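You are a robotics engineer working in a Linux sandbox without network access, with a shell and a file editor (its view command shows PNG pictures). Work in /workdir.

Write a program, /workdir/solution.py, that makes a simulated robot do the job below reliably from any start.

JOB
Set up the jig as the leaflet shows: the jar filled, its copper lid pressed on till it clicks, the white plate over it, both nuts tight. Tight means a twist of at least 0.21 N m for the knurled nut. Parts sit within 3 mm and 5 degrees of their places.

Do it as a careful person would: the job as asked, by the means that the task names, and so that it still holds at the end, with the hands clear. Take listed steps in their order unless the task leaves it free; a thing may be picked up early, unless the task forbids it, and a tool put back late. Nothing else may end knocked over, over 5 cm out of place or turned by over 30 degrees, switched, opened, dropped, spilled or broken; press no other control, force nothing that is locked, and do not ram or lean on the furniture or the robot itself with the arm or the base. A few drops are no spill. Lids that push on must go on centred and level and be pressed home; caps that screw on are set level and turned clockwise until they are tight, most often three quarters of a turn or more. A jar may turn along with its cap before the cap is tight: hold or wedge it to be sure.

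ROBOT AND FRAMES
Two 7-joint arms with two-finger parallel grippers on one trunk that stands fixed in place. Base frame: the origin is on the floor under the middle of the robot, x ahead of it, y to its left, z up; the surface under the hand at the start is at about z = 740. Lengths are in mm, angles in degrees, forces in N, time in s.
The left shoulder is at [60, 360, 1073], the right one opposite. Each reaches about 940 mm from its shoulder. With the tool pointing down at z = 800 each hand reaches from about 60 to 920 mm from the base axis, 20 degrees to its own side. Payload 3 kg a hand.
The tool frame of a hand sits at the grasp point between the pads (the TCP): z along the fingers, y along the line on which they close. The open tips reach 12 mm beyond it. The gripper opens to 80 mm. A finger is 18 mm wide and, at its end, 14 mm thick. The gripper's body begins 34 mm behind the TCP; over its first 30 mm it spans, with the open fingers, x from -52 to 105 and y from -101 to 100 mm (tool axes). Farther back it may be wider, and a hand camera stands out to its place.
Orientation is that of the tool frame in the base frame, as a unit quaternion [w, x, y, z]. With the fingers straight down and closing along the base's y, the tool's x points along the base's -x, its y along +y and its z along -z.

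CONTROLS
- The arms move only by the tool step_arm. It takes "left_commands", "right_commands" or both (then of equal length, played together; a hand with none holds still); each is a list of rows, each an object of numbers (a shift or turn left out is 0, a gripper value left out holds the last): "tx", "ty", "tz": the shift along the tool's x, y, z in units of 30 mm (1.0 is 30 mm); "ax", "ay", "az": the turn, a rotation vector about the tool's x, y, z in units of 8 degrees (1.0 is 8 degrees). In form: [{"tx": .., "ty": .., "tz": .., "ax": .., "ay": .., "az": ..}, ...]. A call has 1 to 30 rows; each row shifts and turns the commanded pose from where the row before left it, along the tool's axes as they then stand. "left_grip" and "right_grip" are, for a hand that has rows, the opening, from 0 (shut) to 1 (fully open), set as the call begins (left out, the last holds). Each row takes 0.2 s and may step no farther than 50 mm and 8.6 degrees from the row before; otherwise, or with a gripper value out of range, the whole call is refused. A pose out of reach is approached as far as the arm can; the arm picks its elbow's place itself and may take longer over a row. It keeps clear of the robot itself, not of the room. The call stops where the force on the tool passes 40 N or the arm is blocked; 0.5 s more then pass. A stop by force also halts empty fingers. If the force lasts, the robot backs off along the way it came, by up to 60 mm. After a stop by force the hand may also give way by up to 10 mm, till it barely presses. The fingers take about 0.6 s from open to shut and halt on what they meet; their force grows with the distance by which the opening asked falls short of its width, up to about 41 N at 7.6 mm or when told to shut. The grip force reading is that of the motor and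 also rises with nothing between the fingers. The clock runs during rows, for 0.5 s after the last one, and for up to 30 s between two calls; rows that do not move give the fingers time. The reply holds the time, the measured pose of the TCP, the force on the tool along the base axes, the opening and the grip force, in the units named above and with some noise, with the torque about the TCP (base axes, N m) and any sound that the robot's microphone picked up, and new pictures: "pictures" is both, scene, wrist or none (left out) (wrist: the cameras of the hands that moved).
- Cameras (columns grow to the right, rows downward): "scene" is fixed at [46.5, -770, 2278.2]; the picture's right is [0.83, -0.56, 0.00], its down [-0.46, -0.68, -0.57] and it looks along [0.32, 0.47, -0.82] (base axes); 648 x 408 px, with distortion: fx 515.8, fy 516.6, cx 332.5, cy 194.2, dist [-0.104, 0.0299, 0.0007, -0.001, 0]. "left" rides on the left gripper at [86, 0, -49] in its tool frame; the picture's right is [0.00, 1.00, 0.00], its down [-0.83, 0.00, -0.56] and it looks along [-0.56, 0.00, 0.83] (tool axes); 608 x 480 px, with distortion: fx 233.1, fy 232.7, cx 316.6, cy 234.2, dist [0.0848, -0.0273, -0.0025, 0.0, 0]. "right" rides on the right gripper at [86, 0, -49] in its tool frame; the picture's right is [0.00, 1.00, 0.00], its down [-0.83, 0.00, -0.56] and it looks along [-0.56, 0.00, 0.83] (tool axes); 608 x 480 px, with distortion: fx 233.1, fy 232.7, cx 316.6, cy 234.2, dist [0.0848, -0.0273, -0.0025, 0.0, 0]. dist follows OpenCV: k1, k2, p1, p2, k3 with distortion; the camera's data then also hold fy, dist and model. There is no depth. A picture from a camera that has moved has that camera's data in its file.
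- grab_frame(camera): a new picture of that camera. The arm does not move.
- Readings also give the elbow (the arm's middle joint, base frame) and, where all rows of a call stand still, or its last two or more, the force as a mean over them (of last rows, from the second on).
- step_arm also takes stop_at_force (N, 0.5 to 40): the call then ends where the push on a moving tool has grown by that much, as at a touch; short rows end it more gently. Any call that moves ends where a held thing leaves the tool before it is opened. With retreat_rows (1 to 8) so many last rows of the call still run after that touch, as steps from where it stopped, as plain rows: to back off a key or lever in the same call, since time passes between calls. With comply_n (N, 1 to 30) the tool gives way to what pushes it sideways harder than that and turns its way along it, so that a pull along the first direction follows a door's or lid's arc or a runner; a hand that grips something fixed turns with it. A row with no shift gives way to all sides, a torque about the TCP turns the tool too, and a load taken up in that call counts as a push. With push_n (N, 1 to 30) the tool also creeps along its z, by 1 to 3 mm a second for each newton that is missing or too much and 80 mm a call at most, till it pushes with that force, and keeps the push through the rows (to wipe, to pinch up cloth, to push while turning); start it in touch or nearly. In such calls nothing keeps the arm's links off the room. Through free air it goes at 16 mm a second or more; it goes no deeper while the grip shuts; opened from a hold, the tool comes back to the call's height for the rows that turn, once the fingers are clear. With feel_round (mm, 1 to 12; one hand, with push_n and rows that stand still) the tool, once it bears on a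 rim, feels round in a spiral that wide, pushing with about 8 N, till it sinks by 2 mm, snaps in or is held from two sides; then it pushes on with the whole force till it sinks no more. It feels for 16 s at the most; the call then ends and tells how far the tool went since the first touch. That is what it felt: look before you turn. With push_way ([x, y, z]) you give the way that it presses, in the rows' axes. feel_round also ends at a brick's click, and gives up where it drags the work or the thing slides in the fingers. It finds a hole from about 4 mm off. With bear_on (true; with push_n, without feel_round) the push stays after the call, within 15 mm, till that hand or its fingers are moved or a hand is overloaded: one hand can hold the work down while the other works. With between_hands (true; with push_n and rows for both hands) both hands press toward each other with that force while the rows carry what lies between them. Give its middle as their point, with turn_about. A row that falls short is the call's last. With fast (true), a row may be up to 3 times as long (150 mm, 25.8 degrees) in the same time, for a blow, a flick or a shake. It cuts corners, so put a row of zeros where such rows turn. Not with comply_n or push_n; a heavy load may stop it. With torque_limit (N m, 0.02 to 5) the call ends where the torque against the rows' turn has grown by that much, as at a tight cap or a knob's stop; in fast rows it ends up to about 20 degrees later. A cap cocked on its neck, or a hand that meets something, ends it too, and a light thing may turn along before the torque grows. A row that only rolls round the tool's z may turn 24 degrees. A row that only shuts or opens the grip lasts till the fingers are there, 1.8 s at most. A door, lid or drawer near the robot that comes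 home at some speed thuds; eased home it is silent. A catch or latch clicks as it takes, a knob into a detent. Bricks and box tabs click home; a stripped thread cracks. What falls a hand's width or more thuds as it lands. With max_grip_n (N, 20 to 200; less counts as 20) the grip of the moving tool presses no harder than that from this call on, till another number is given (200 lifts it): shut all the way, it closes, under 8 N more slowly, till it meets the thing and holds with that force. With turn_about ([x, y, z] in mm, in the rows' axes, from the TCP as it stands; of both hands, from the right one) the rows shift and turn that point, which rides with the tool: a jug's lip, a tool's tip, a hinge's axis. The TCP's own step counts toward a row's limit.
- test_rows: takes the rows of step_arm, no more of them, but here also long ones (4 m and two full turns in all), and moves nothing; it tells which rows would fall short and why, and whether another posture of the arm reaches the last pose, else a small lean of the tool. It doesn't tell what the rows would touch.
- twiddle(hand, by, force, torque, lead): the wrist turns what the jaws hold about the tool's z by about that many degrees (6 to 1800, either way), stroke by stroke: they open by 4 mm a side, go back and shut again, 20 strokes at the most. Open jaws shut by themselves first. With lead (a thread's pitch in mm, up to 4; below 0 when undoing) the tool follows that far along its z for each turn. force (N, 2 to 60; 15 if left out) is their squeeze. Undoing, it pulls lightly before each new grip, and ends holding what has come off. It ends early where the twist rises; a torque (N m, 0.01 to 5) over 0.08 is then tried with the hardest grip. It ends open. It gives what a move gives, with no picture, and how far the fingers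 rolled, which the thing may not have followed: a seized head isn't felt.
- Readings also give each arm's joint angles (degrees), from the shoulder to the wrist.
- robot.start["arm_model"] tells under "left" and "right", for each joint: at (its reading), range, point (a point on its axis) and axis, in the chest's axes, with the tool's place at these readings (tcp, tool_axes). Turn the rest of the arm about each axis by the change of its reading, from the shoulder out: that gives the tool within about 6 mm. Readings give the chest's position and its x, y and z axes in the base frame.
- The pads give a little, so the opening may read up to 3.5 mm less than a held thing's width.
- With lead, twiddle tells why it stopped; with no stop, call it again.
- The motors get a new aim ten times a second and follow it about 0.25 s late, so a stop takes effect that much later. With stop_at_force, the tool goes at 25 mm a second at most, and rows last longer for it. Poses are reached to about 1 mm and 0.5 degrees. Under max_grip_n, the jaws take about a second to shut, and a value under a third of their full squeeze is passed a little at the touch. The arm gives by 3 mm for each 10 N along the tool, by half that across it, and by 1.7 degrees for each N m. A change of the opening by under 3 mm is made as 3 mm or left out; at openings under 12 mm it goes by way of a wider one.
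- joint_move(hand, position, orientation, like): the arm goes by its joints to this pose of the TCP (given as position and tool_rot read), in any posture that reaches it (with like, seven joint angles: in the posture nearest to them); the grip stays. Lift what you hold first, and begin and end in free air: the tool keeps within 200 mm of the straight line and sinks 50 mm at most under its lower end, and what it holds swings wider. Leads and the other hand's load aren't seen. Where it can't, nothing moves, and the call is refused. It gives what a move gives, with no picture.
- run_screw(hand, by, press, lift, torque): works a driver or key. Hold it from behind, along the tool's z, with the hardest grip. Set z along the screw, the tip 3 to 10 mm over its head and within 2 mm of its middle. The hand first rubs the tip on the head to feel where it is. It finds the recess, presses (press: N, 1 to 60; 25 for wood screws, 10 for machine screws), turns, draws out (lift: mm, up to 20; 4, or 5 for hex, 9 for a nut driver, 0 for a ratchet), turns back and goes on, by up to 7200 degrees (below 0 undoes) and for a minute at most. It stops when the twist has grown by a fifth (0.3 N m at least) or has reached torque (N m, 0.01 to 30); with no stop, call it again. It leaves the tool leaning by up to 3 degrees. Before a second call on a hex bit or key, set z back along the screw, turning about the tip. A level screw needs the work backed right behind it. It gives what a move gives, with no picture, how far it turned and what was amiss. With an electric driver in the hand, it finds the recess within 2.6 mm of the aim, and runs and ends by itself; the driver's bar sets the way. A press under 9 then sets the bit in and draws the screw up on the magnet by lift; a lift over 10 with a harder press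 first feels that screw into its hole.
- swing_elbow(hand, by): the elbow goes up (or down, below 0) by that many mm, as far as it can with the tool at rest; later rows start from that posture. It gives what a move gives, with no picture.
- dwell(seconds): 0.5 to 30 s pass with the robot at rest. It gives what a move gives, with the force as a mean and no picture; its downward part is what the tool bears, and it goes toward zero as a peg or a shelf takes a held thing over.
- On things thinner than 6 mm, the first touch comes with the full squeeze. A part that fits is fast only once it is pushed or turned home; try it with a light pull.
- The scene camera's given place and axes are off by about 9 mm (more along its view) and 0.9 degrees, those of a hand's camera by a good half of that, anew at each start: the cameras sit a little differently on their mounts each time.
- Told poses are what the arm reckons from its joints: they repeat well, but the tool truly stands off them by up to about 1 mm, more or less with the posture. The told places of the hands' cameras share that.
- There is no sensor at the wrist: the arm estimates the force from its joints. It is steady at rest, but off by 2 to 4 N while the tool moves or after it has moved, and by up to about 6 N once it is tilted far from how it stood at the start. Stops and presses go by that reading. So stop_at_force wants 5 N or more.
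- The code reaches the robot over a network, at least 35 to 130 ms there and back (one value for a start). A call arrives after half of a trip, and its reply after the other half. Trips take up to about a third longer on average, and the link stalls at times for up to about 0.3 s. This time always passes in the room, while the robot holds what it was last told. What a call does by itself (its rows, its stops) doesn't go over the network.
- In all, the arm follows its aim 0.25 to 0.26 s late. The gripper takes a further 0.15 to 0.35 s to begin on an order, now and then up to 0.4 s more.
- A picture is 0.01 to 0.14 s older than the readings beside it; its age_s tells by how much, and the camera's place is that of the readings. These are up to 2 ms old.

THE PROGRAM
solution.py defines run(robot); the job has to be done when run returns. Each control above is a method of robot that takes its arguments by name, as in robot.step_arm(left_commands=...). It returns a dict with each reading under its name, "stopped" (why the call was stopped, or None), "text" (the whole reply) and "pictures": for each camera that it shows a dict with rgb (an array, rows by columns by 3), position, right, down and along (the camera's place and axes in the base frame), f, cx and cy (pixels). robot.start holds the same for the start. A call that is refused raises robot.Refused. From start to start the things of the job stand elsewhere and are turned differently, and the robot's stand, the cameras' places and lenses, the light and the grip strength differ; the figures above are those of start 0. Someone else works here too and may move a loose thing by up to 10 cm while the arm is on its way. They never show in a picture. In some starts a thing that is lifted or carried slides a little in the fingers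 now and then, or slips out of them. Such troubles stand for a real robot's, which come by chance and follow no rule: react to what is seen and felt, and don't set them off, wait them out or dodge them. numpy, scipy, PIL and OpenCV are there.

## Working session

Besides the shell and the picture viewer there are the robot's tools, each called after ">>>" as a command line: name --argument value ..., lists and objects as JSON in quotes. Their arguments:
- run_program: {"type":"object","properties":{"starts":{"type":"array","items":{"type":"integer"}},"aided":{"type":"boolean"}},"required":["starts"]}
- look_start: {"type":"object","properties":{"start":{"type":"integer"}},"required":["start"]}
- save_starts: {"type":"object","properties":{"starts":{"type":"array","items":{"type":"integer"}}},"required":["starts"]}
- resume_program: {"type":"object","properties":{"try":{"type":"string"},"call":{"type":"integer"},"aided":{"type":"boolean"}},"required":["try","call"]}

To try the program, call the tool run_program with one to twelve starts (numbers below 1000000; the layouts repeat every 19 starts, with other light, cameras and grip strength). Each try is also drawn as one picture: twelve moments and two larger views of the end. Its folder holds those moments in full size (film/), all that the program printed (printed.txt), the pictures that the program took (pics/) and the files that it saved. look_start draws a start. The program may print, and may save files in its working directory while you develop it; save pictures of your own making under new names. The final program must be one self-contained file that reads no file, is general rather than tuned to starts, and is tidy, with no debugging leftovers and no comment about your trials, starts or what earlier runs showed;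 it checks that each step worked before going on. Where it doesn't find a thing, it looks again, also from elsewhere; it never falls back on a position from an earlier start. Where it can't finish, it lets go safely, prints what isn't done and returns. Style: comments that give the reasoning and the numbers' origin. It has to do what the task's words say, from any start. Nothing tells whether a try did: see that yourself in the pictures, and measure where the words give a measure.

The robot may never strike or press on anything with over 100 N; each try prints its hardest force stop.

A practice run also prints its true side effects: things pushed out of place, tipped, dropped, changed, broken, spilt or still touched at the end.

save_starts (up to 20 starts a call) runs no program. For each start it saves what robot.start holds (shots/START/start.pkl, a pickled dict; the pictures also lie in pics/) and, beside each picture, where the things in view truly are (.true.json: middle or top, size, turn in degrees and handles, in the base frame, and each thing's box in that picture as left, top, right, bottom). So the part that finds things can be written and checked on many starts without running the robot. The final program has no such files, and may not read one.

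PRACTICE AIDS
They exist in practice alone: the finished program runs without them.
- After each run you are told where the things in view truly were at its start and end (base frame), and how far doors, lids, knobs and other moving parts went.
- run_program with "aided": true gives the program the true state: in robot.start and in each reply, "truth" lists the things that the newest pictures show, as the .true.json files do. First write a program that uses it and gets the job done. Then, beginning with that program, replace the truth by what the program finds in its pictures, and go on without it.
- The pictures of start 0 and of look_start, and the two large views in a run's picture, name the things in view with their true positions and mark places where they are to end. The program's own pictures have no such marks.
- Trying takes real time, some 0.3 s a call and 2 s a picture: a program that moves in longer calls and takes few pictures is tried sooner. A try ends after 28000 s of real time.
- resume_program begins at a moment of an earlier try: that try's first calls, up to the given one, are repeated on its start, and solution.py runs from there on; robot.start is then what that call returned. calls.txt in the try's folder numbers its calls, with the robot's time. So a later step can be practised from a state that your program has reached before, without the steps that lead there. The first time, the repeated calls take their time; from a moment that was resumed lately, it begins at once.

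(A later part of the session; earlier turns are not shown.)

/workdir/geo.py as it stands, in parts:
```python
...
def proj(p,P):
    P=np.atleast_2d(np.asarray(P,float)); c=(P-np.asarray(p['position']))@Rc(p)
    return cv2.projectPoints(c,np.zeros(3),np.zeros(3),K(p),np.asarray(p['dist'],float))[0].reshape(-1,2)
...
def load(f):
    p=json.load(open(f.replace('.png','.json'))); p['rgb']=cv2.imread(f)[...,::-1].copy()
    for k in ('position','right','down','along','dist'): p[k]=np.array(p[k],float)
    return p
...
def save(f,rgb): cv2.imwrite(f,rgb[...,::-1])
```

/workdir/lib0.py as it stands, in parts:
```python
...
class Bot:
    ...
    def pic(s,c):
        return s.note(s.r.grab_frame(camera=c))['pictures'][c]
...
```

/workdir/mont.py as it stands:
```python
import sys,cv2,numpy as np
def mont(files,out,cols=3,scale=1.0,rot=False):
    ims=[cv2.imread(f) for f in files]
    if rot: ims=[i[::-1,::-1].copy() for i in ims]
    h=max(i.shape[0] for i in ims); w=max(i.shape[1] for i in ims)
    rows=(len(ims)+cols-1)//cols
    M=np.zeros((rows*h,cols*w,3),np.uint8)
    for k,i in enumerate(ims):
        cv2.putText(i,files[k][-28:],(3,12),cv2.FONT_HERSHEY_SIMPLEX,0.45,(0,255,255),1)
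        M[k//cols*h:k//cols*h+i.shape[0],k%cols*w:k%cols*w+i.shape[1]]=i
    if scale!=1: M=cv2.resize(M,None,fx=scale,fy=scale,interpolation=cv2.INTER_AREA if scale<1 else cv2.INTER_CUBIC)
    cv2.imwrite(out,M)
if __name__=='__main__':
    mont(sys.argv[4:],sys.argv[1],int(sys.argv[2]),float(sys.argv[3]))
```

>>> run_program --starts '[0]'

```text
start 0: the program ran to its end; ended at 92 s after 67 calls; force stops 0; side effects: none; picture: runs/005_start0/film.png
truly, at the start (base frame, mm): nest ring middle [847.0, -197.0, 749.0], turned -87.0 degrees; sample jar middle [804.0, 288.0, 811.0], turned -93.0 degrees; white hold-down plate middle [623.0, -185.0, 759.0], turned -87.0 degrees; sample bundle middle [593.0, 373.0, 795.0], turned -76.0 degrees; sample bundle middle [672.0, 378.0, 795.0], turned -93.0 degrees; sample bundle middle [798.0, 405.0, 795.0], turned -75.0 degrees; black spacer middle [795.0, -95.0, 752.0], turned -103.0 degrees; thick washer middle [739.0, -190.0, 744.0], turned -121.0 degrees; black spacer middle [755.0, -94.0, 752.0], turned -112.0 degrees; thick washer middle [719.0, -311.0, 744.0], turned -70.0 degrees; copper sample lid middle [598.0, 219.0, 747.0], turned -93.0 degrees; knurled nut middle [771.0, -340.0, 748.0], turned -84.0 degrees; knurled nut middle [823.0, -324.0, 748.0], turned -81.0 degrees; plate rest middle [623.0, -185.0, 747.0], turned -87.0 degrees
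truly, at the end (base frame, mm): nest ring middle [847.0, -197.0, 749.0], turned -87.0 degrees; sample jar middle [804.0, 288.0, 811.0], turned -93.0 degrees; white hold-down plate middle [623.0, -185.0, 759.0], turned -87.0 degrees; sample bundle middle [593.0, 373.0, 795.0], turned -76.0 degrees; sample bundle middle [672.0, 378.0, 795.0], turned -93.0 degrees; sample bundle middle [798.0, 405.0, 795.0], turned -75.0 degrees; black spacer middle [795.0, -95.0, 752.0], turned -103.0 degrees; thick washer middle [739.0, -190.0, 744.0], turned -121.0 degrees; black spacer middle [755.0, -94.0, 752.0], turned -112.0 degrees; thick washer middle [719.0, -311.0, 744.0], turned -70.0 degrees; copper sample lid middle [598.0, 219.0, 747.0], turned -93.0 degrees; knurled nut middle [771.0, -340.0, 748.0], turned -84.0 degrees; knurled nut middle [823.0, -324.0, 748.0], turned -81.0 degrees
9.5, 144.9, 984.7] [  -0.    -0.  -179.8] F [-2.3, 0.1, 0.2] T [0.12, -0.31, 0.1] w 80.0 ff 0.0 J [-6.1, 40.3, 32.5, 78.6, -22.1, 67.4, -151.2] None
 t 35.3 [750.1, 145.6, 984.5] [ -0.4   0.  104. ] F [-1.2, 0.7, 0.7] T [0.02, -0.29, 0.01] w 80.0 ff 0.0 J [-28.3, 80.5, 94.9, 74.7, -82.1, 96.8, -208.7] None
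 t 39.5 [619.2, -0.2, 1020.1] [ 0.3 10.1  0. ] F [-1.9, 0.2, -0.7] T [-0.1, 0.03, 0.2] w 80.0 ff 0.1 J [20.1, 28.9, 14.1, 84.9, -1.1, 75.2, 33.4] None
 t 42.2 [699.9, -99.6, 1020.0] [-5.5  9.2 60.1] F [-1.8, -0.1, -1.6] T [-0.24, 0.31, 0.19] w 80.0 ff 0.1 J [11.6, 34.8, 17.0, 75.9, -15.7, 79.6, -29.7] None
 t 44.7 [720.1, -100.8, 1010.4] [-14.4  10.1 109.2] F [-1.0, -2.1, -2.3] T [0.1, 0.17, 0.23] w 80.0 ff 0.0 J [9.3, 34.6, 21.2, 80.3, -28.4, 71.4, -72.5] None
 t 49.8 [640.3, 40.6, 1009.8] [  6.5  14.  -49.8] F [-0.7, -0.5, -1.3] T [0.25, 0.15, 0.17] w 80.0 ff 0.0 J [25.8, 32.8, 6.9, 81.3, 11.9, 68.7, 77.2] None
 t 52.3 [641.1, -1.0, 1010.6] [ 0.7 30.   0. ] F [0.2, -5.1, 0.5] T [0.53, 0.26, -0.22] w 80.0 ff 0.0 J [20.7, 53.1, 13.7, 45.7, 5.1, 107.6, 32.0] None
 t 55.7 [599.4, -0.1, 900.1] [ 0.  -5.   0.1] F [-0.9, 0.7, -1.4] T [0.09, -0.16, 0.3] w 80.0 ff 0.0 J [25.5, 27.6, 9.2, 108.1, -10.8, 40.9, 41.4] None
 t 59.0 [749.0, -54.6, 984.2] [ 0.2 -0.5  0.6] F [-5.5, 2.0, -0.3] T [-0.08, -0.15, 0.33] w 80.0 ff 0.1 J [18.7, 43.1, 7.9, 67.7, -5.8, 69.0, 25.9] None
 t 61.8 [750.2, -55.7, 985.4] [ 0.   0.5 59.3] F [1.0, -1.0, 0.3] T [0.17, 0.27, 0.28] w 80.0 ff 0.0 J [13.2, 45.2, 16.8, 65.1, -12.5, 71.9, -30.0] None
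 t 64.5 [750.6, -54.2, 985.1] [  0.3   0.3 120. ] F [-0.6, -0.5, 0.3] T [-0.03, 0.1, -0.07] w 80.0 ff 0.0 J [6.7, 47.2, 27.9, 64.9, -21.0, 72.9, -87.1] None
 t 67.2 [751.5, -58.0, 984.7] [  0.   -0.9 179.7] F [0.3, -6.3, -1.3] T [0.37, 0.13, -0.09] w 80.0 ff 0.0 J [1.0, 48.9, 36.6, 65.9, -27.4, 73.1, -144.2] None
 t 70.2 [755.1, -61.6, 986.2] [  -0.7    2.3 -105.9] F [16.6, -7.9, 1.3] T [0.78, 1.3, -1.89] w 80.0 ff 0.1 J [-12.9, 80.2, 93.2, 58.8, -81.2, 98.1, -207.1] None
 t 81.4 [559.9, -20.0, 1080.6] [ 43.5 -43.4  82.3] F [-0.4, -1.9, 2.6] T [-0.25, 0.04, 0.22] w 80.0 ff 0.1 J [-55.7, 72.8, 93.0, 126.2, -41.8, 32.4, -40.1] None
 t 81.4 [559.9, 99.8, 1030.7] [  0.1   0.1 -89.8] F [-2.0, 0.1, 0.4] T [0.23, -0.32, -0.05] w 80.0 ff 0.1 J [-44.5, 75.4, 103.1, 112.4, -71.5, 96.4, -19.2] None
 t 84.6 [560.1, 100.3, 1030.6] [  0.1   0.1 -89.8] F [-2.8, 0.7, 0.7] T [0.12, -0.45, -0.02] w 0.0 ff 31.7 J [-44.5, 75.4, 103.1, 112.4, -71.5, 96.3, -19.2] None
```

```bash
cd /workdir; head -11 runs/005_start0/printed.txt; python3 - <<'E'
import glob,cv2,numpy as np
from mont import mont
l=sorted(glob.glob('runs/005_start0/pics/*_left.png'))[1:];r=sorted(glob.glob('runs/005_start0/pics/*_right.png'))[1:]
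print(l,r)
mont(l[:9],'v/a.png',3,1,True)
mont(r[11:]+l[12:14],'v/b.png',3,1,True)
E
```

```text
 t 3.4 [619.9, 59.6, 1019.9] [-0.1  9.9  0.2] F [-3.3, 0.3, -0.6] T [0.13, -0.33, 0.01] w 80.0 ff 0.1 J [19.6, 23.0, 8.6, 93.4, 1.4, 72.6, 27.5] None
 t 6.1 [700.5, 169.5, 1020.1] [  5.1   9.1 -60.1] F [-2.2, -1.0, -1.0] T [0.21, -0.42, 0.02] w 80.0 ff 0.1 J [9.5, 28.8, 11.2, 84.7, -12.1, 75.1, -36.6] None
 t 8.7 [719.6, 150.0, 1009.8] [  14.7   10.4 -109.5] F [-1.8, 0.4, -1.7] T [0.11, -0.16, 0.04] w 80.0 ff 0.0 J [8.6, 29.7, 15.9, 87.2, -25.2, 67.0, -77.0] None
 t 14.2 [660.5, 0.2, 1010.2] [-7.9 13.6 59.8] F [-1.7, 1.4, 0.4] T [0.09, -0.26, -0.01] w 80.0 ff 0.0 J [26.7, 30.5, 0.8, 84.9, 15.9, 66.1, 81.0] None
 t 16.9 [660.3, 59.9, 1010.1] [-0.2 30.1  0. ] F [-1.1, -0.1, 0.5] T [0.15, -0.28, -0.03] w 80.0 ff 0.0 J [18.3, 50.0, 8.6, 50.3, 6.3, 107.3, 25.9] None
 t 20.6 [600.4, 59.2, 899.8] [ 0.1 -5.2 -0.3] F [-1.3, 1.5, 0.3] T [-0.06, -0.26, 0.07] w 80.0 ff 0.1 J [23.8, 22.9, 5.8, 115.7, -7.9, 37.3, 34.9] None
 t 24.1 [749.8, 146.1, 985.6] [-0.2  0.   0.3] F [-2.4, -0.5, -2.0] T [0.12, -0.44, -0.01] w 80.0 ff 0.0 J [14.5, 35.8, 3.6, 79.5, -2.1, 64.8, 18.6] None
 t 26.8 [749.4, 144.3, 985.1] [  0.    0.1 -60. ] F [0.2, 0.3, -0.5] T [0.04, -0.11, 0.01] w 80.0 ff 0.0 J [7.5, 36.6, 13.3, 79.0, -8.7, 65.5, -38.1] None
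 t 29.6 [750.7, 145.4, 984.6] [-1.000e-01  1.000e-01 -1.203e+02] F [-2.2, 0.7, -0.5] T [0.12, -0.29, 0.03] w 80.0 ff 0.1 J [0.5, 38.3, 22.9, 78.6, -15.3, 66.3, -95.1] None
 t 32.3 [749.5, 144.9, 984.7] [  -0.    -0.  -179.8] F [-2.3, 0.1, 0.2] T [0.12, -0.31, 0.1] w 80.0 ff 0.0 J [-6.1, 40.3, 32.5, 78.6, -22.1, 67.4, -151.2] None
 t 35.3 [750.1, 145.6, 984.5] [ -0.4   0.  104. ] F [-1.2, 0.7, 0.7] T [0.02, -0.29, 0.01] w 80.0 ff 0.0 J [-28.3, 80.5, 94.9, 74.7, -82.1, 96.8, -208.7] None
['runs/005_start0/pics/003_left.png', 'runs/005_start0/pics/006_left.png', 'runs/005_start0/pics/008_left.png', 'runs/005_start0/pics/011_left.png', 'runs/005_start0/pics/013_left.png', 'runs/005_start0/pics/017_left.png', 'runs/005_start0/pics/020_left.png', 'runs/005_start0/pics/023_left.png', 'runs/005_start0/pics/025_left.png', 'runs/005_start0/pics/028_left.png', 'runs/005_start0/pics/030_left.png', 'runs/005_start0/pics/068_left.png', 'runs/005_start0/pics/071_left.png', 'runs/005_start0/pics/074_left.png'] ['runs/005_start0/pics/034_right.png', 'runs/005_start0/pics/036_right.png', 'runs/005_start0/pics/039_right.png', 'runs/005_start0/pics/042_right.png', 'runs/005_start0/pics/044_right.png', 'runs/005_start0/pics/048_right.png', 'runs/005_start0/pics/051_right.png', 'runs/005_start0/pics/054_right.png', 'runs/005_start0/pics/056_right.png', 'runs/005_start0/pics/059_right.png', 'runs/005_start0/pics/061_right.png', 'runs/005_start0/pics/067_right.png', 'runs/005_start0/pics/070_right.png', 'runs/005_start0/pics/073_right.png', 'runs/005_start0/pics/078_right.png', 'runs/005_start0/pics/081_right.png']
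```

View /workdir/v/a.png

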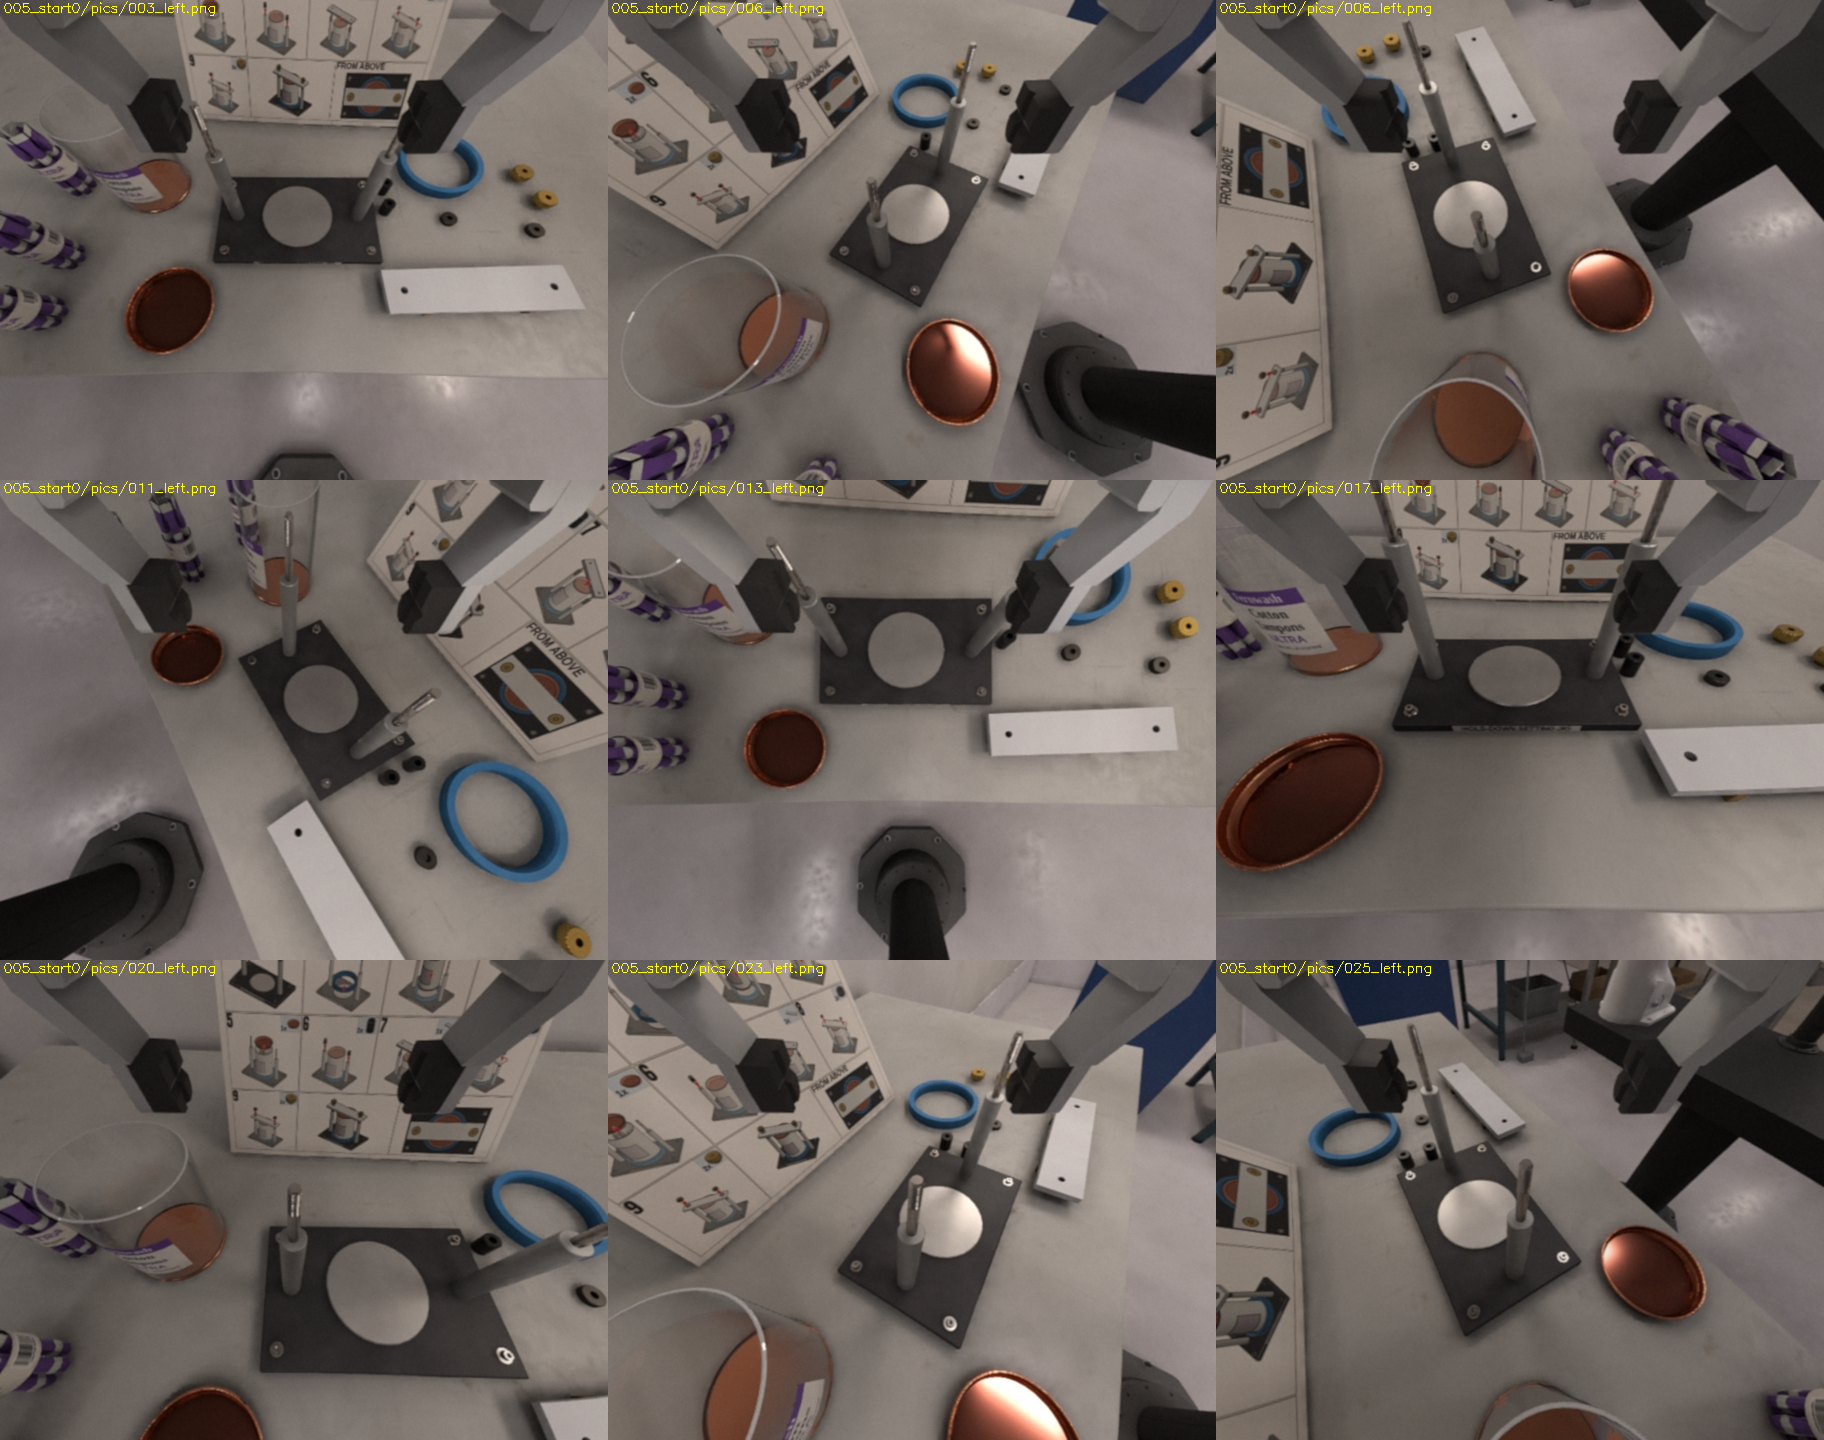

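View /workdir/v/b.png

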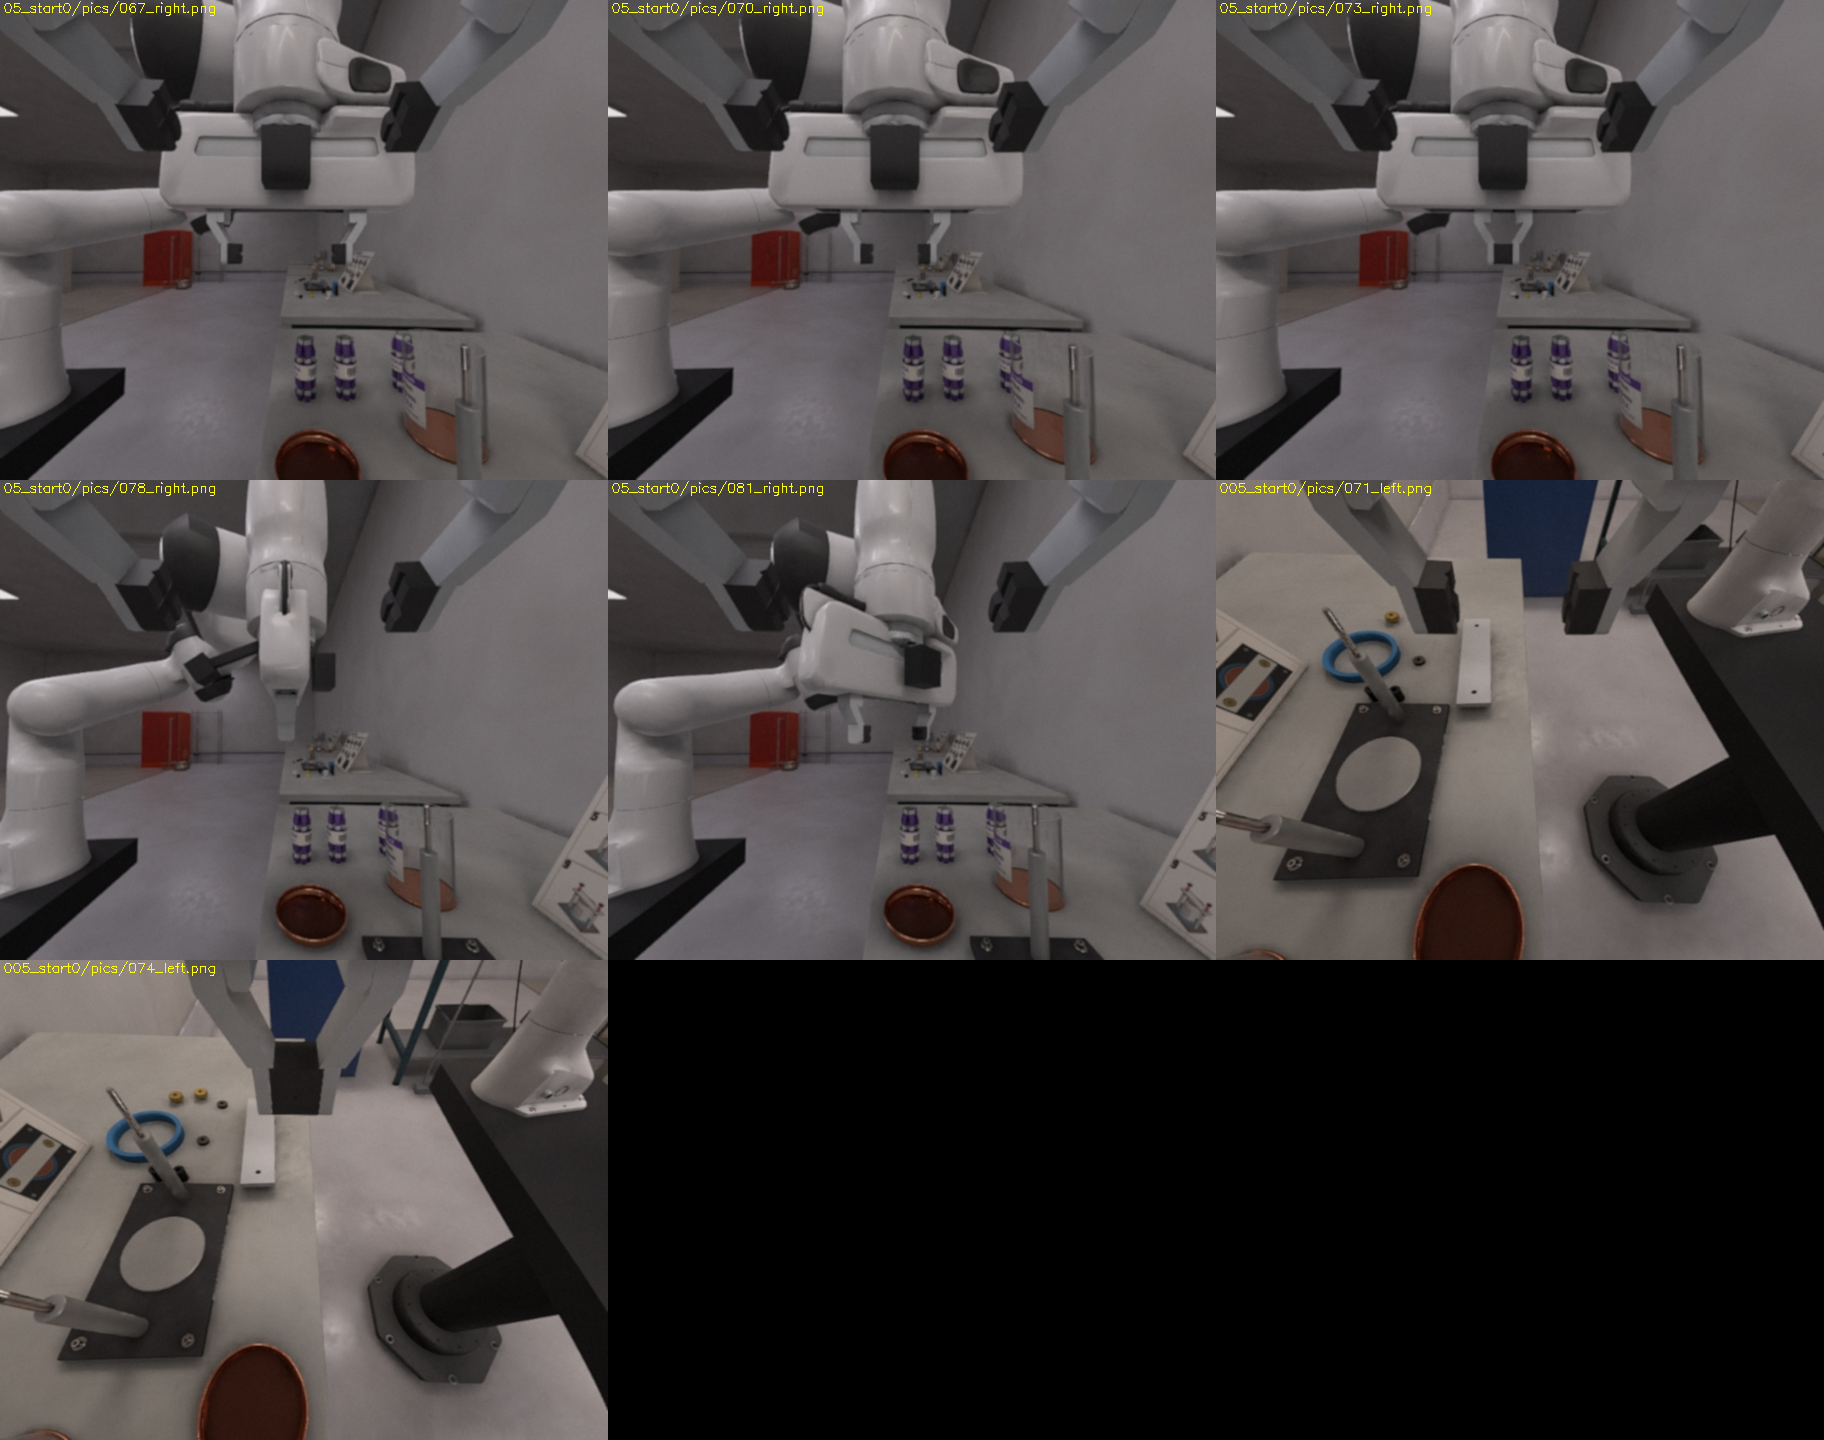

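```bash
cd /workdir; python3 - <<'E'
from geo import *
p=load('runs/005_start0/pics/070_right.png')
# ortho on plane y=100 (finger mid plane), x right, z up
def orthoy(p,x0,x1,z0,z1,y,res):
    xs=np.arange(x0,x1,res); zs=np.arange(z1,z0,-res)
    Z,X=np.meshgrid(zs,xs,indexing='ij')
    uv=proj(p,np.c_[X.ravel(),np.full(X.size,y),Z.ravel()]).astype(np.float32).reshape(*X.shape,2)
    return cv2.remap(p['rgb'],uv[...,0],uv[...,1],cv2.INTER_CUBIC)
o=[]
for n in ('067','073'):
    p=load(f'runs/005_start0/pics/{n}_right.png')
    im=orthoy(p,490,630,1005,1085,91,0.2); im=np.clip(im*1.5,0,255).astype(np.uint8)
    for k in range(0,700,50): cv2.line(im,(k,0),(k,8),(255,0,0)); cv2.line(im,(0,k),(8,k),(255,0,0))
    o.append(im)
p=load('runs/005_start0/pics/003_left.png')
z=cv2.resize(p['rgb'][::-1,::-1][:170,60:550],None,fx=1400/490,fy=1400/490,interpolation=cv2.INTER_CUBIC)
save('v/a.png',np.vstack([np.hstack(o),np.clip(z*1.6,0,255).astype(np.uint8)]))
E
```

```text
(no output)
```

View /workdir/v/a.png

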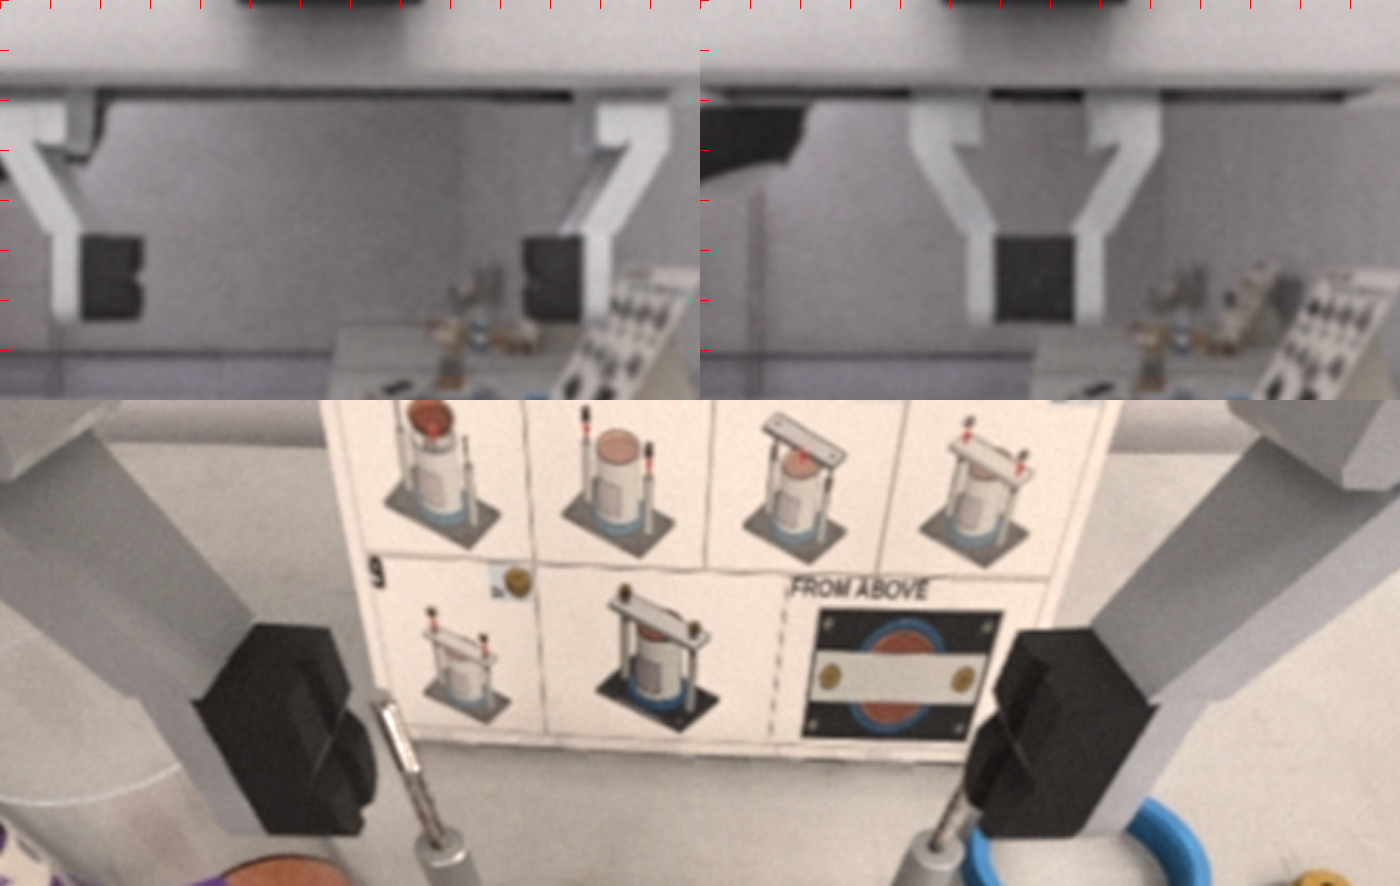

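```bash
cd /workdir; cat > vis0.py <<'E'
import numpy as np, cv2
from scipy.spatial.transform import Rotation as Rot
from scipy.optimize import least_squares
from scipy.ndimage import map_coordinates, gaussian_filter1d
import geo
class View:
    def __init__(s,pic,mount=np.zeros(6)):
        s.pic=pic; s.rgb=pic['rgb'].astype(np.float32); s.grey=s.rgb.mean(2)
        s.p0=np.array(pic['position'],float)
        s.R0=Rot.from_matrix(np.array([pic['right'],pic['down'],pic['along']],float).T).as_matrix()
        s.f=np.array([pic['f'],pic['fy']]); s.c=np.array([pic['cx'],pic['cy']]); s.dist=np.array(pic['dist'],float)
        s.set(mount)
    def set(s,m):
        s.p=s.p0+s.R0@m[:3]; s.R=s.R0@Rot.from_rotvec(np.radians(m[3:6])).as_matrix()
    def project(s,P):
        c=(np.asarray(P,float)-s.p)@s.R
        z=np.maximum(c[...,2],1.0); x=c[...,0]/z; y=c[...,1]/z
        r2=x*x+y*y; k1,k2,p1,p2,k3=s.dist; q=np.minimum(r2,3.2)
        g=1+q*(k1+q*(k2+q*k3))
        return np.stack([x*g+2*p1*x*y+p2*(q+2*x*x),y*g+p1*(q+2*y*y)+2*p2*x*y],-1)*s.f+s.c
    def rays(s,uv):
        K=np.array([[s.f[0],0,s.c[0]],[0,s.f[1],s.c[1]],[0,0,1]])
        n=cv2.undistortPointsIter(np.asarray(uv,float).reshape(-1,1,2),K,s.dist,None,None,(3,30,1e-6)).reshape(-1,2)
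        d=np.c_[n,np.ones(len(n))]@s.R.T
        return d/np.linalg.norm(d,axis=1,keepdims=True)
    def onz(s,uv,z):
        d=s.rays(uv); return s.p+d*((z-s.p[2])/d[:,2])[:,None]
def circle(c,r,n=48,a0=0,a1=360,R=np.eye(3)):
    a=np.radians(a0+(a1-a0)*(np.arange(n)+.5)/n); e=np.c_[np.cos(a),np.sin(a),0*a]@R.T; t=np.c_[-np.sin(a),np.cos(a),0*a]@R.T
    return np.asarray(c)+r*e,t,e
def line(a,b,out,n):
    a=np.asarray(a,float);b=np.asarray(b,float);k=(np.arange(n)+.5)/n
    return a+k[:,None]*(b-a),np.tile((b-a)/np.linalg.norm(b-a),(n,1)),np.tile(out,(n,1)).astype(float)
def sides(v,c,r,z0,z1,n):
    d=np.asarray(c[:2])-v.p[:2];L=np.linalg.norm(d);d=d/L;s=min(r/L,.99);out=[]
    for sg in (1,-1):
        e=np.r_[-d*s+sg*np.sqrt(1-s*s)*np.array([-d[1],d[0]]),0]
        out.append(line(np.r_[c[:2],z0]+r*e,np.r_[c[:2],z1]+r*e,e,n))
    return tuple(np.vstack(x) for x in zip(*out))
def find_edges(v,img,P,T,O,sign,reach):
    uv=v.project(P); t=v.project(P+.2*T)-uv; t/=np.linalg.norm(t,axis=1,keepdims=True)+1e-9
    n=np.c_[-t[:,1],t[:,0]]; n*=np.sign(np.sum(n*(v.project(P+.2*O)-uv),1))[:,None]
    s=np.arange(-reach-2,reach+2.01,.5)
    g=uv[:,None,None]+s[None,:,None,None]*n[:,None,None]+np.array([-1,0,1.])[None,None,:,None]*t[:,None,None]
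    prof=map_coordinates(img,[g[...,1],g[...,0]],order=1,mode='nearest').mean(2)
    d=gaussian_filter1d(prof,1.4,axis=1,order=1,mode='nearest')*2
    d=d*sign if sign else np.abs(d)
    k=np.argmax(d[:,4:-4],1)+4; i=np.arange(len(k)); a,b,c=d[i,k-1],d[i,k],d[i,k+1]
    off=s[k]+.25*(a-c)/np.minimum(a-2*b+c,-1e-6)
    ok=(b>=a)&(b>=c)&(uv[:,0]>4)&(uv[:,1]>4)&(uv[:,0]<img.shape[1]-5)&(uv[:,1]<img.shape[0]-5)
    return uv+np.clip(off,-reach-1,reach+1)[:,None]*n,n,b*ok
def draw(v,curves,z=1,box=None,gain=1.):
    im=np.clip(v.rgb*gain,0,255).astype(np.uint8)
    if box is None: box=(0,0,im.shape[1],im.shape[0])
    x0,y0,x1,y1=[int(a) for a in box]
    im=cv2.warpAffine(im,np.array([[z,0,-x0*z],[0,z,-y0*z]],float),((x1-x0)*z,(y1-y0)*z),flags=cv2.INTER_CUBIC)
    for P in curves:
        for u in (v.project(P) if P.shape[1]==3 else P):
            if np.all(np.abs(u)<1e4): cv2.circle(im,(int(round((u[0]-x0)*z)),int(round((u[1]-y0)*z))),1 if z>1 else 0,(255,0,0) if P.shape[1]==3 else (0,255,0),-1)
    return im[::-1,::-1].copy()
E
cat > cal1.py <<'E'
from vis0 import *
import glob
l=sorted(glob.glob('runs/005_start0/pics/*_left.png'))[1:11];r=sorted(glob.glob('runs/005_start0/pics/*_right.png'))[1:11]
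V=[(0,View(geo.load(f))) for f in l]+[(1,View(geo.load(f))) for f in r]
names='x y yaw z hx hy rd zd ys rp bias'.split()
x0=np.r_[745,48,0,752,80,126,56,754,100,10,0,np.zeros(12)]
def model(x,v):
    c=np.r_[x[:2],x[3]];a=np.radians(x[2]);ex=np.array([np.cos(a),np.sin(a),0]);ey=np.array([-np.sin(a),np.cos(a),0]);out=[]
    for e,f,h,g in ((ex,ey,x[4],x[5]),(-ex,ey,x[4],x[5]),(ey,ex,x[5],x[4]),(-ey,ex,x[5],x[4])):
        m=c+e*h
        if (v.p0-np.r_[745,48,752]-e*h)@e<-20: out.append((*line(m-f*(g-8),m+f*(g-8),e,30),1))
    P,T,O=circle(np.r_[x[:2],x[7]],x[6],60); far=O@(v.p0-np.r_[745,48,754])<0
    out.append((P[far],T[far],O[far],-1))
    for s in (1,-1): out.append((*sides(v,c+s*ey*x[8],x[9],770,865,16),2))
    return out
def setm(x):
    for h,v in V: v.set(x[11+6*h:17+6*h])
x=x0.copy()
for reach in (10,6,4,3,2,2):
    setm(x);obs=[]
    for h,v in V:
        o=[]
        for P,T,O,sg in model(x,v):
            if sg==2:
                q,n,w=find_edges(v,v.grey,P,T,O,-1,min(reach,4)); uv=v.project(P)
                out=map_coordinates(v.grey,(uv+4*n).T[::-1],order=1); w=w*(out<55)*(reach<5)
                o.append((q,n,w>4,-1))
            else:
                q,n,w=find_edges(v,v.grey,P,T,O,sg,reach);o.append((q,n,w>6,sg))
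        obs.append(o)
    def res(x):
        setm(x);out=[]
        for (h,v),o in zip(V,obs):
            for (P,T,O,_),(q,n,ok,sg) in zip(model(x,v),o): out.append((np.sum((q-v.project(P))*n,1)-sg*x[10])[ok])
        return np.r_[np.concatenate(out),(x-x0)*0.02]
    s=least_squares(res,x,loss='cauchy',f_scale=max(.3,reach/6));x=s.x
    print(reach,len(s.fun),np.median(np.abs(s.fun)).round(3),dict(zip(names,x[:11].round(2).tolist())),x[11:].round(2))
np.save('cal0.npy',x)
setm(x)
for (h,v),o in zip(V,obs):
    e=[(np.sum((q-v.project(P))*n,1)-sg*x[10])[ok] for (P,T,O,_),(q,n,ok,sg) in zip(model(x,v),o)]
    print(h,[round(float(np.median(a)),2) if len(a) else None for a in e],np.median(np.abs(np.concatenate(e))).round(2))
E
time python3 cal1.py
```

```text
Traceback (most recent call last):
  File "/workdir/cal1.py", line 36, in <module>
    s=least_squares(res,x,loss='cauchy',f_scale=max(.3,reach/6));x=s.x
  File "/workdir/cal1.py", line 34, in res
    for (P,T,O,_),(q,n,ok,sg) in zip(model(x,v),o): out.append((np.sum((q-v.project(P))*n,1)-sg*x[10])[ok])
                                                                        ~^~~~~~~~~~~~~
ValueError: operands could not be broadcast together with shapes (30,2) (32,2) 

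real	0m1.138s
user	0m1.103s
sys	0m0.202s
```

```bash
cd /workdir; python3 - <<'E'
s=open('cal1.py').read()
s=s.replace("if (v.p0-np.r_[745,48,752]-e*h)@e<-20:","if (v.p0-np.r_[745,48,752])@np.round(e)-(80 if abs(e[0])>.5 else 126)<-10:")
s=s.replace("far=O@(v.p0-np.r_[745,48,754])<0","far=O@(v.p0-np.r_[745,48,754])<50")
open('cal1.py','w').write(s)
E
time python3 cal1.py
```

```text
10 2249 0.232 {'x': 739.85, 'y': 50.66, 'yaw': -0.05, 'z': 749.22, 'hx': 78.91, 'hy': 126.01, 'rd': 54.3, 'zd': 754.07, 'ys': 100.0, 'rp': 10.0, 'bias': -0.44} [ 2.21 -1.07  7.97  0.74 -0.24 -0.13 -2.1  -2.96  4.82 -0.23 -0.32 -0.43]
6 2224 0.209 {'x': 739.87, 'y': 50.71, 'yaw': -0.01, 'z': 749.13, 'hx': 78.76, 'hy': 125.88, 'rd': 54.48, 'zd': 754.26, 'ys': 100.0, 'rp': 10.0, 'bias': -0.36} [ 2.21 -1.19  8.13  0.72 -0.24 -0.17 -1.89 -3.26  4.94 -0.26 -0.35 -0.46]
4 2666 0.208 {'x': 739.9, 'y': 50.63, 'yaw': 0.02, 'z': 748.59, 'hx': 78.76, 'hy': 125.99, 'rd': 54.61, 'zd': 753.72, 'ys': 95.86, 'rp': 9.85, 'bias': -0.32} [ 2.16 -1.38  8.21  0.72 -0.24 -0.15 -2.65 -3.66  5.22 -0.29 -0.25 -0.45]
3 2811 0.211 {'x': 739.88, 'y': 50.64, 'yaw': 0.02, 'z': 748.0, 'hx': 78.7, 'hy': 125.97, 'rd': 54.77, 'zd': 753.16, 'ys': 95.62, 'rp': 10.02, 'bias': -0.23} [ 2.06 -1.83  8.52  0.69 -0.22 -0.15 -2.81 -4.17  5.52 -0.33 -0.22 -0.44]
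2 2795 0.196 {'x': 739.84, 'y': 50.67, 'yaw': 0.01, 'z': 747.9, 'hx': 78.73, 'hy': 125.99, 'rd': 54.82, 'zd': 752.95, 'ys': 95.6, 'rp': 10.02, 'bias': -0.24} [ 2.06 -1.84  8.58  0.69 -0.22 -0.15 -2.7  -4.14  5.5  -0.33 -0.23 -0.44]
2 2796 0.197 {'x': 739.84, 'y': 50.67, 'yaw': 0.01, 'z': 747.91, 'hx': 78.73, 'hy': 125.98, 'rd': 54.82, 'zd': 752.95, 'ys': 95.6, 'rp': 10.02, 'bias': -0.24} [ 2.06 -1.84  8.57  0.69 -0.22 -0.15 -2.7  -4.14  5.49 -0.33 -0.23 -0.44]
0 [-0.06, 0.08, -0.28, 0.03, -0.02, 0.08] 0.1
0 [-0.13, 0.15, -0.01, -0.17, 0.28] 0.13
0 [0.1, 0.19, -0.05, -0.17, -0.23, 0.5] 0.17
0 [-0.01, 0.13, -0.28, 0.13, 0.04, 0.01] 0.15
0 [-0.28, 0.26, -0.27, -0.15, -0.39, 0.01] 0.28
0 [1.17, 0.59, -0.09, 0.79, -0.09, -0.35] 0.66
0 [-0.3, -0.05, -0.01, -0.05, 0.15, 0.16] 0.15
0 [-0.39, 0.44, 0.02, -0.06, -0.13, 0.81] 0.28
0 [-0.12, 0.34, 0.24, 0.02, 0.08, 0.81] 0.16
0 [0.14, 0.25, 0.05, -0.09, 0.13, 0.32] 0.13
1 [0.23, -0.16, -0.02, 0.29, 0.21, -0.12] 0.2
1 [-0.11, -0.36, -0.19, -0.09, 0.05] 0.19
1 [0.1, -0.16, -0.25, -0.13, -0.17, -0.02] 0.18
1 [0.64, -0.13, 0.01, 0.62, 0.21, -0.34] 0.34
1 [0.34, 0.44, -0.27, 0.38, -0.11, 0.08] 0.36
1 [1.12, 0.49, 0.08, 1.02, 0.36, -0.3] 0.58
1 [-0.06, -0.2, 0.19, 0.09, 0.06, -0.05] 0.16
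1 [-0.11, -0.0, -0.37, -0.16, -0.27, 0.04] 0.2
1 [0.11, -0.21, -0.1, -0.06, -0.14, 0.09] 0.13
1 [-0.11, -0.1, 0.69, -0.19, -0.01, 0.93] 0.22
real	0m10.529s
user	0m14.383s
sys	0m0.092s
```

```bash
cd /workdir; cat > cal2.py <<'E'
from vis0 import *
import glob,sys
from scipy.sparse import lil_matrix
hand=sys.argv[1]
fs=[f for d in ('003','004','005') for f in sorted(glob.glob(f'runs/{d}_start0/pics/*_{hand}.png'))]
fs=[f for f in fs if not ('000_' in f and '003_s' not in f)]
m0=np.load('cal0.npy')[11:].reshape(2,6)[0 if hand=='left' else 1]
V=[View(geo.load(f),m0) for f in fs]
# SIFT pairwise with epipolar gating
sift=cv2.SIFT_create(contrastThreshold=0.015)
F=[]
for v in V:
    g=np.clip(v.grey*1.3,0,255).astype(np.uint8); mask=np.full(g.shape,255,np.uint8); mask[320:,:215]=0;mask[320:,405:]=0
    k,d=sift.detectAndCompute(g,mask); uv=np.array([a.pt for a in k])-0.25; F.append((uv,d,v.rays(uv),np.array([a.size for a in k])))
par={}
def find(a):
    while par.setdefault(a,a)!=a: a=par[a]
    return a
bf=cv2.BFMatcher()
for i in range(len(V)):
    for j in range(i):
        for a,b in bf.knnMatch(F[i][1],F[j][1],k=2):
            if a.distance<.7*b.distance and F[i][3][a.queryIdx]<6 and F[j][3][a.trainIdx]<6:
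                d1,d2=F[i][2][a.queryIdx],F[j][2][a.trainIdx];B=V[j].p-V[i].p
                n=np.cross(B,d1);n/=np.linalg.norm(n)+1e-9
                if abs(n@d2)<.012: par[find((i,a.queryIdx))]=find((j,a.trainIdx))
tr={}
for k in list(par): tr.setdefault(find(k),[]).append(k)
pts=[];obs=[]
for t in tr.values():
    if len(t)<3 or len({a for a,_ in t})<len(t): continue
    A=np.zeros((3,3));b=np.zeros(3)
    for i,k in t: d=F[i][2][k];M=np.eye(3)-np.outer(d,d);A+=M;b+=M@V[i].p
    if np.linalg.eigvalsh(A)[0]<.03: continue
    P=np.linalg.solve(A,b)
    if max(np.linalg.norm(V[i].project(P)-F[i][0][k]) for i,k in t)>4 or not 400<P[0]<1200: continue
    for i,k in t: obs.append((i,len(pts),*F[i][0][k]))
    pts.append(P)
obs=np.array(obs);pts=np.array(pts);vi=obs[:,0].astype(int);pi=obs[:,1].astype(int)
print(len(pts),len(obs),np.bincount(vi))
f0,c0,d0=V[0].f.copy(),V[0].c.copy(),V[0].dist.copy();nv=len(V)
for free,sp in ((0,1e-3),(0,.5),(1,.5)):
    def res(x):
        r=np.zeros((len(obs),2));P=x[13+6*nv:].reshape(-1,3)
        for i,v in enumerate(V):
            v.set(x[:6]); e=x[13+6*i:19+6*i]; v.p=v.p+e[:3]; v.R=Rot.from_rotvec(np.radians(e[3:])).as_matrix()@v.R
            v.f=f0+x[6];v.c=c0+x[7:9];v.dist=d0+np.r_[x[9:13],0]*.01
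            k=vi==i;r[k]=v.project(P[pi[k]])-obs[k,2:]
        r=r.ravel(); r=np.sign(r)*np.sqrt(np.log1p((r/.4)**2))*.4
        return np.r_[r/.25,x[6:13]*(1e-2 if free else 1e3),(x[13:13+6*nv].reshape(-1,6)/[sp,sp,sp,sp/8,sp/8,sp/8]).ravel()]
    n=13+6*nv+pts.size;x=np.r_[m0,np.zeros(7+6*nv),pts.ravel()]
    S=lil_matrix((2*len(obs)+7+6*nv,n),dtype=int);S[:2*len(obs),:13]=1
    for o in range(len(obs)):
        S[2*o:2*o+2,13+6*vi[o]:19+6*vi[o]]=1;S[2*o:2*o+2,13+6*nv+3*pi[o]:16+6*nv+3*pi[o]]=1
    for k in range(7+6*nv): S[2*len(obs)+k,6+k]=1
    from scipy.optimize._numdiff import approx_derivative,group_columns
    from scipy.sparse.linalg import spsolve
    import scipy.sparse as sp_
    S=S.tocsr();G=group_columns(S)
    for it in range(25):
        r=res(x);J=approx_derivative(res,x,method='2-point',abs_step=1e-4,sparsity=(S,G));H=(J.T@J+1e-6*sp_.eye(n)).tocsc();x=x-.8*spsolve(H,J.T@r)
    sd=[np.sqrt(spsolve(H,np.eye(n,1,-k).ravel())[k]) for k in range(13)]
    print(free,sp,'cost',(r**2).sum().round(),'med',np.median(np.abs(r[:2*len(obs)])*.25).round(3),'mount',x[:6].round(2),'intr',x[6:13].round(2),'\n   sd',np.round(sd,2),'pose rms',x[13:13+6*nv].reshape(-1,6).std(0).round(2))
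E
time python3 cal2.py left; time python3 cal2.py right
```

```text
953 5606 [137 260 255 276 285 277 267 230  26   1  74  62   5 417 413 492 461 485
 420 112  68  56  34  16  96 162  82  26   3  21  28  29  30]
0 0.001 cost 17026.0 med 0.158 mount [ 2.54  0.28  7.04  0.75 -0.25 -0.24] intr [-0. -0.  0.  0.  0. -0.  0.] 
   sd [0.05 0.05 0.03 0.   0.01 0.   0.   0.   0.   0.   0.   0.   0.  ] pose rms [0. 0. 0. 0. 0. 0.]
0 0.5 cost 7495.0 med 0.092 mount [ 2.19  0.09  7.05  0.73 -0.22 -0.16] intr [ 0. -0. -0. -0. -0.  0.  0.] 
   sd [0.17 0.3  0.28 0.03 0.02 0.03 0.   0.   0.   0.   0.   0.   0.  ] pose rms [0.25 0.22 0.36 0.02 0.03 0.03]
1 0.5 cost 7471.0 med 0.092 mount [ 2.15 -0.22  7.36  0.75 -0.16 -0.16] intr [-0.15  0.18 -0.3  -0.07  0.03  0.02  0.07] 
   sd [0.22 0.36 0.43 0.05 0.04 0.03 0.23 0.19 0.26 0.06 0.02 0.03 0.02] pose rms [0.25 0.21 0.38 0.03 0.03 0.03]
528 2188 [ 34   3   0   5   6  52 152 256 318 326 283 117  50  77  23  14  95 151
  80  34   8  15  18  18  17  18  18]
0 0.001 cost 4953.0 med 0.148 mount [-3.31 -3.02  5.15 -0.36 -0.21 -0.22] intr [ 0. -0. -0.  0. -0.  0. -0.] 
   sd [0.08 0.08 0.04 0.01 0.01 0.01 0.   0.   0.   0.   0.   0.   0.  ] pose rms [0. 0. 0. 0. 0. 0.]
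0 0.5 cost 2854.0 med 0.077 mount [-3.12 -3.32  5.49 -0.38 -0.27 -0.2 ] intr [ 0. -0.  0. -0. -0. -0.  0.] 
   sd [0.2  0.32 0.25 0.03 0.03 0.03 0.   0.   0.   0.   0.   0.   0.  ] pose rms [0.18 0.22 0.28 0.03 0.03 0.03]
1 0.5 cost 2848.0 med 0.078 mount [-3.15 -3.52  4.86 -0.38 -0.27 -0.21] intr [ 0.59 -0.03 -0.11 -0.03  0.   -0.03 -0.01] 
   sd [0.28 0.44 0.48 0.07 0.05 0.03 0.27 0.28 0.39 0.1  0.05 0.05 0.04] pose rms [0.18 0.2  0.29 0.03 0.03 0.03]
real	0m33.262s
user	0m35.302s
sys	0m1.753s

real	0m12.688s
user	0m14.083s
sys	0m0.646s
```

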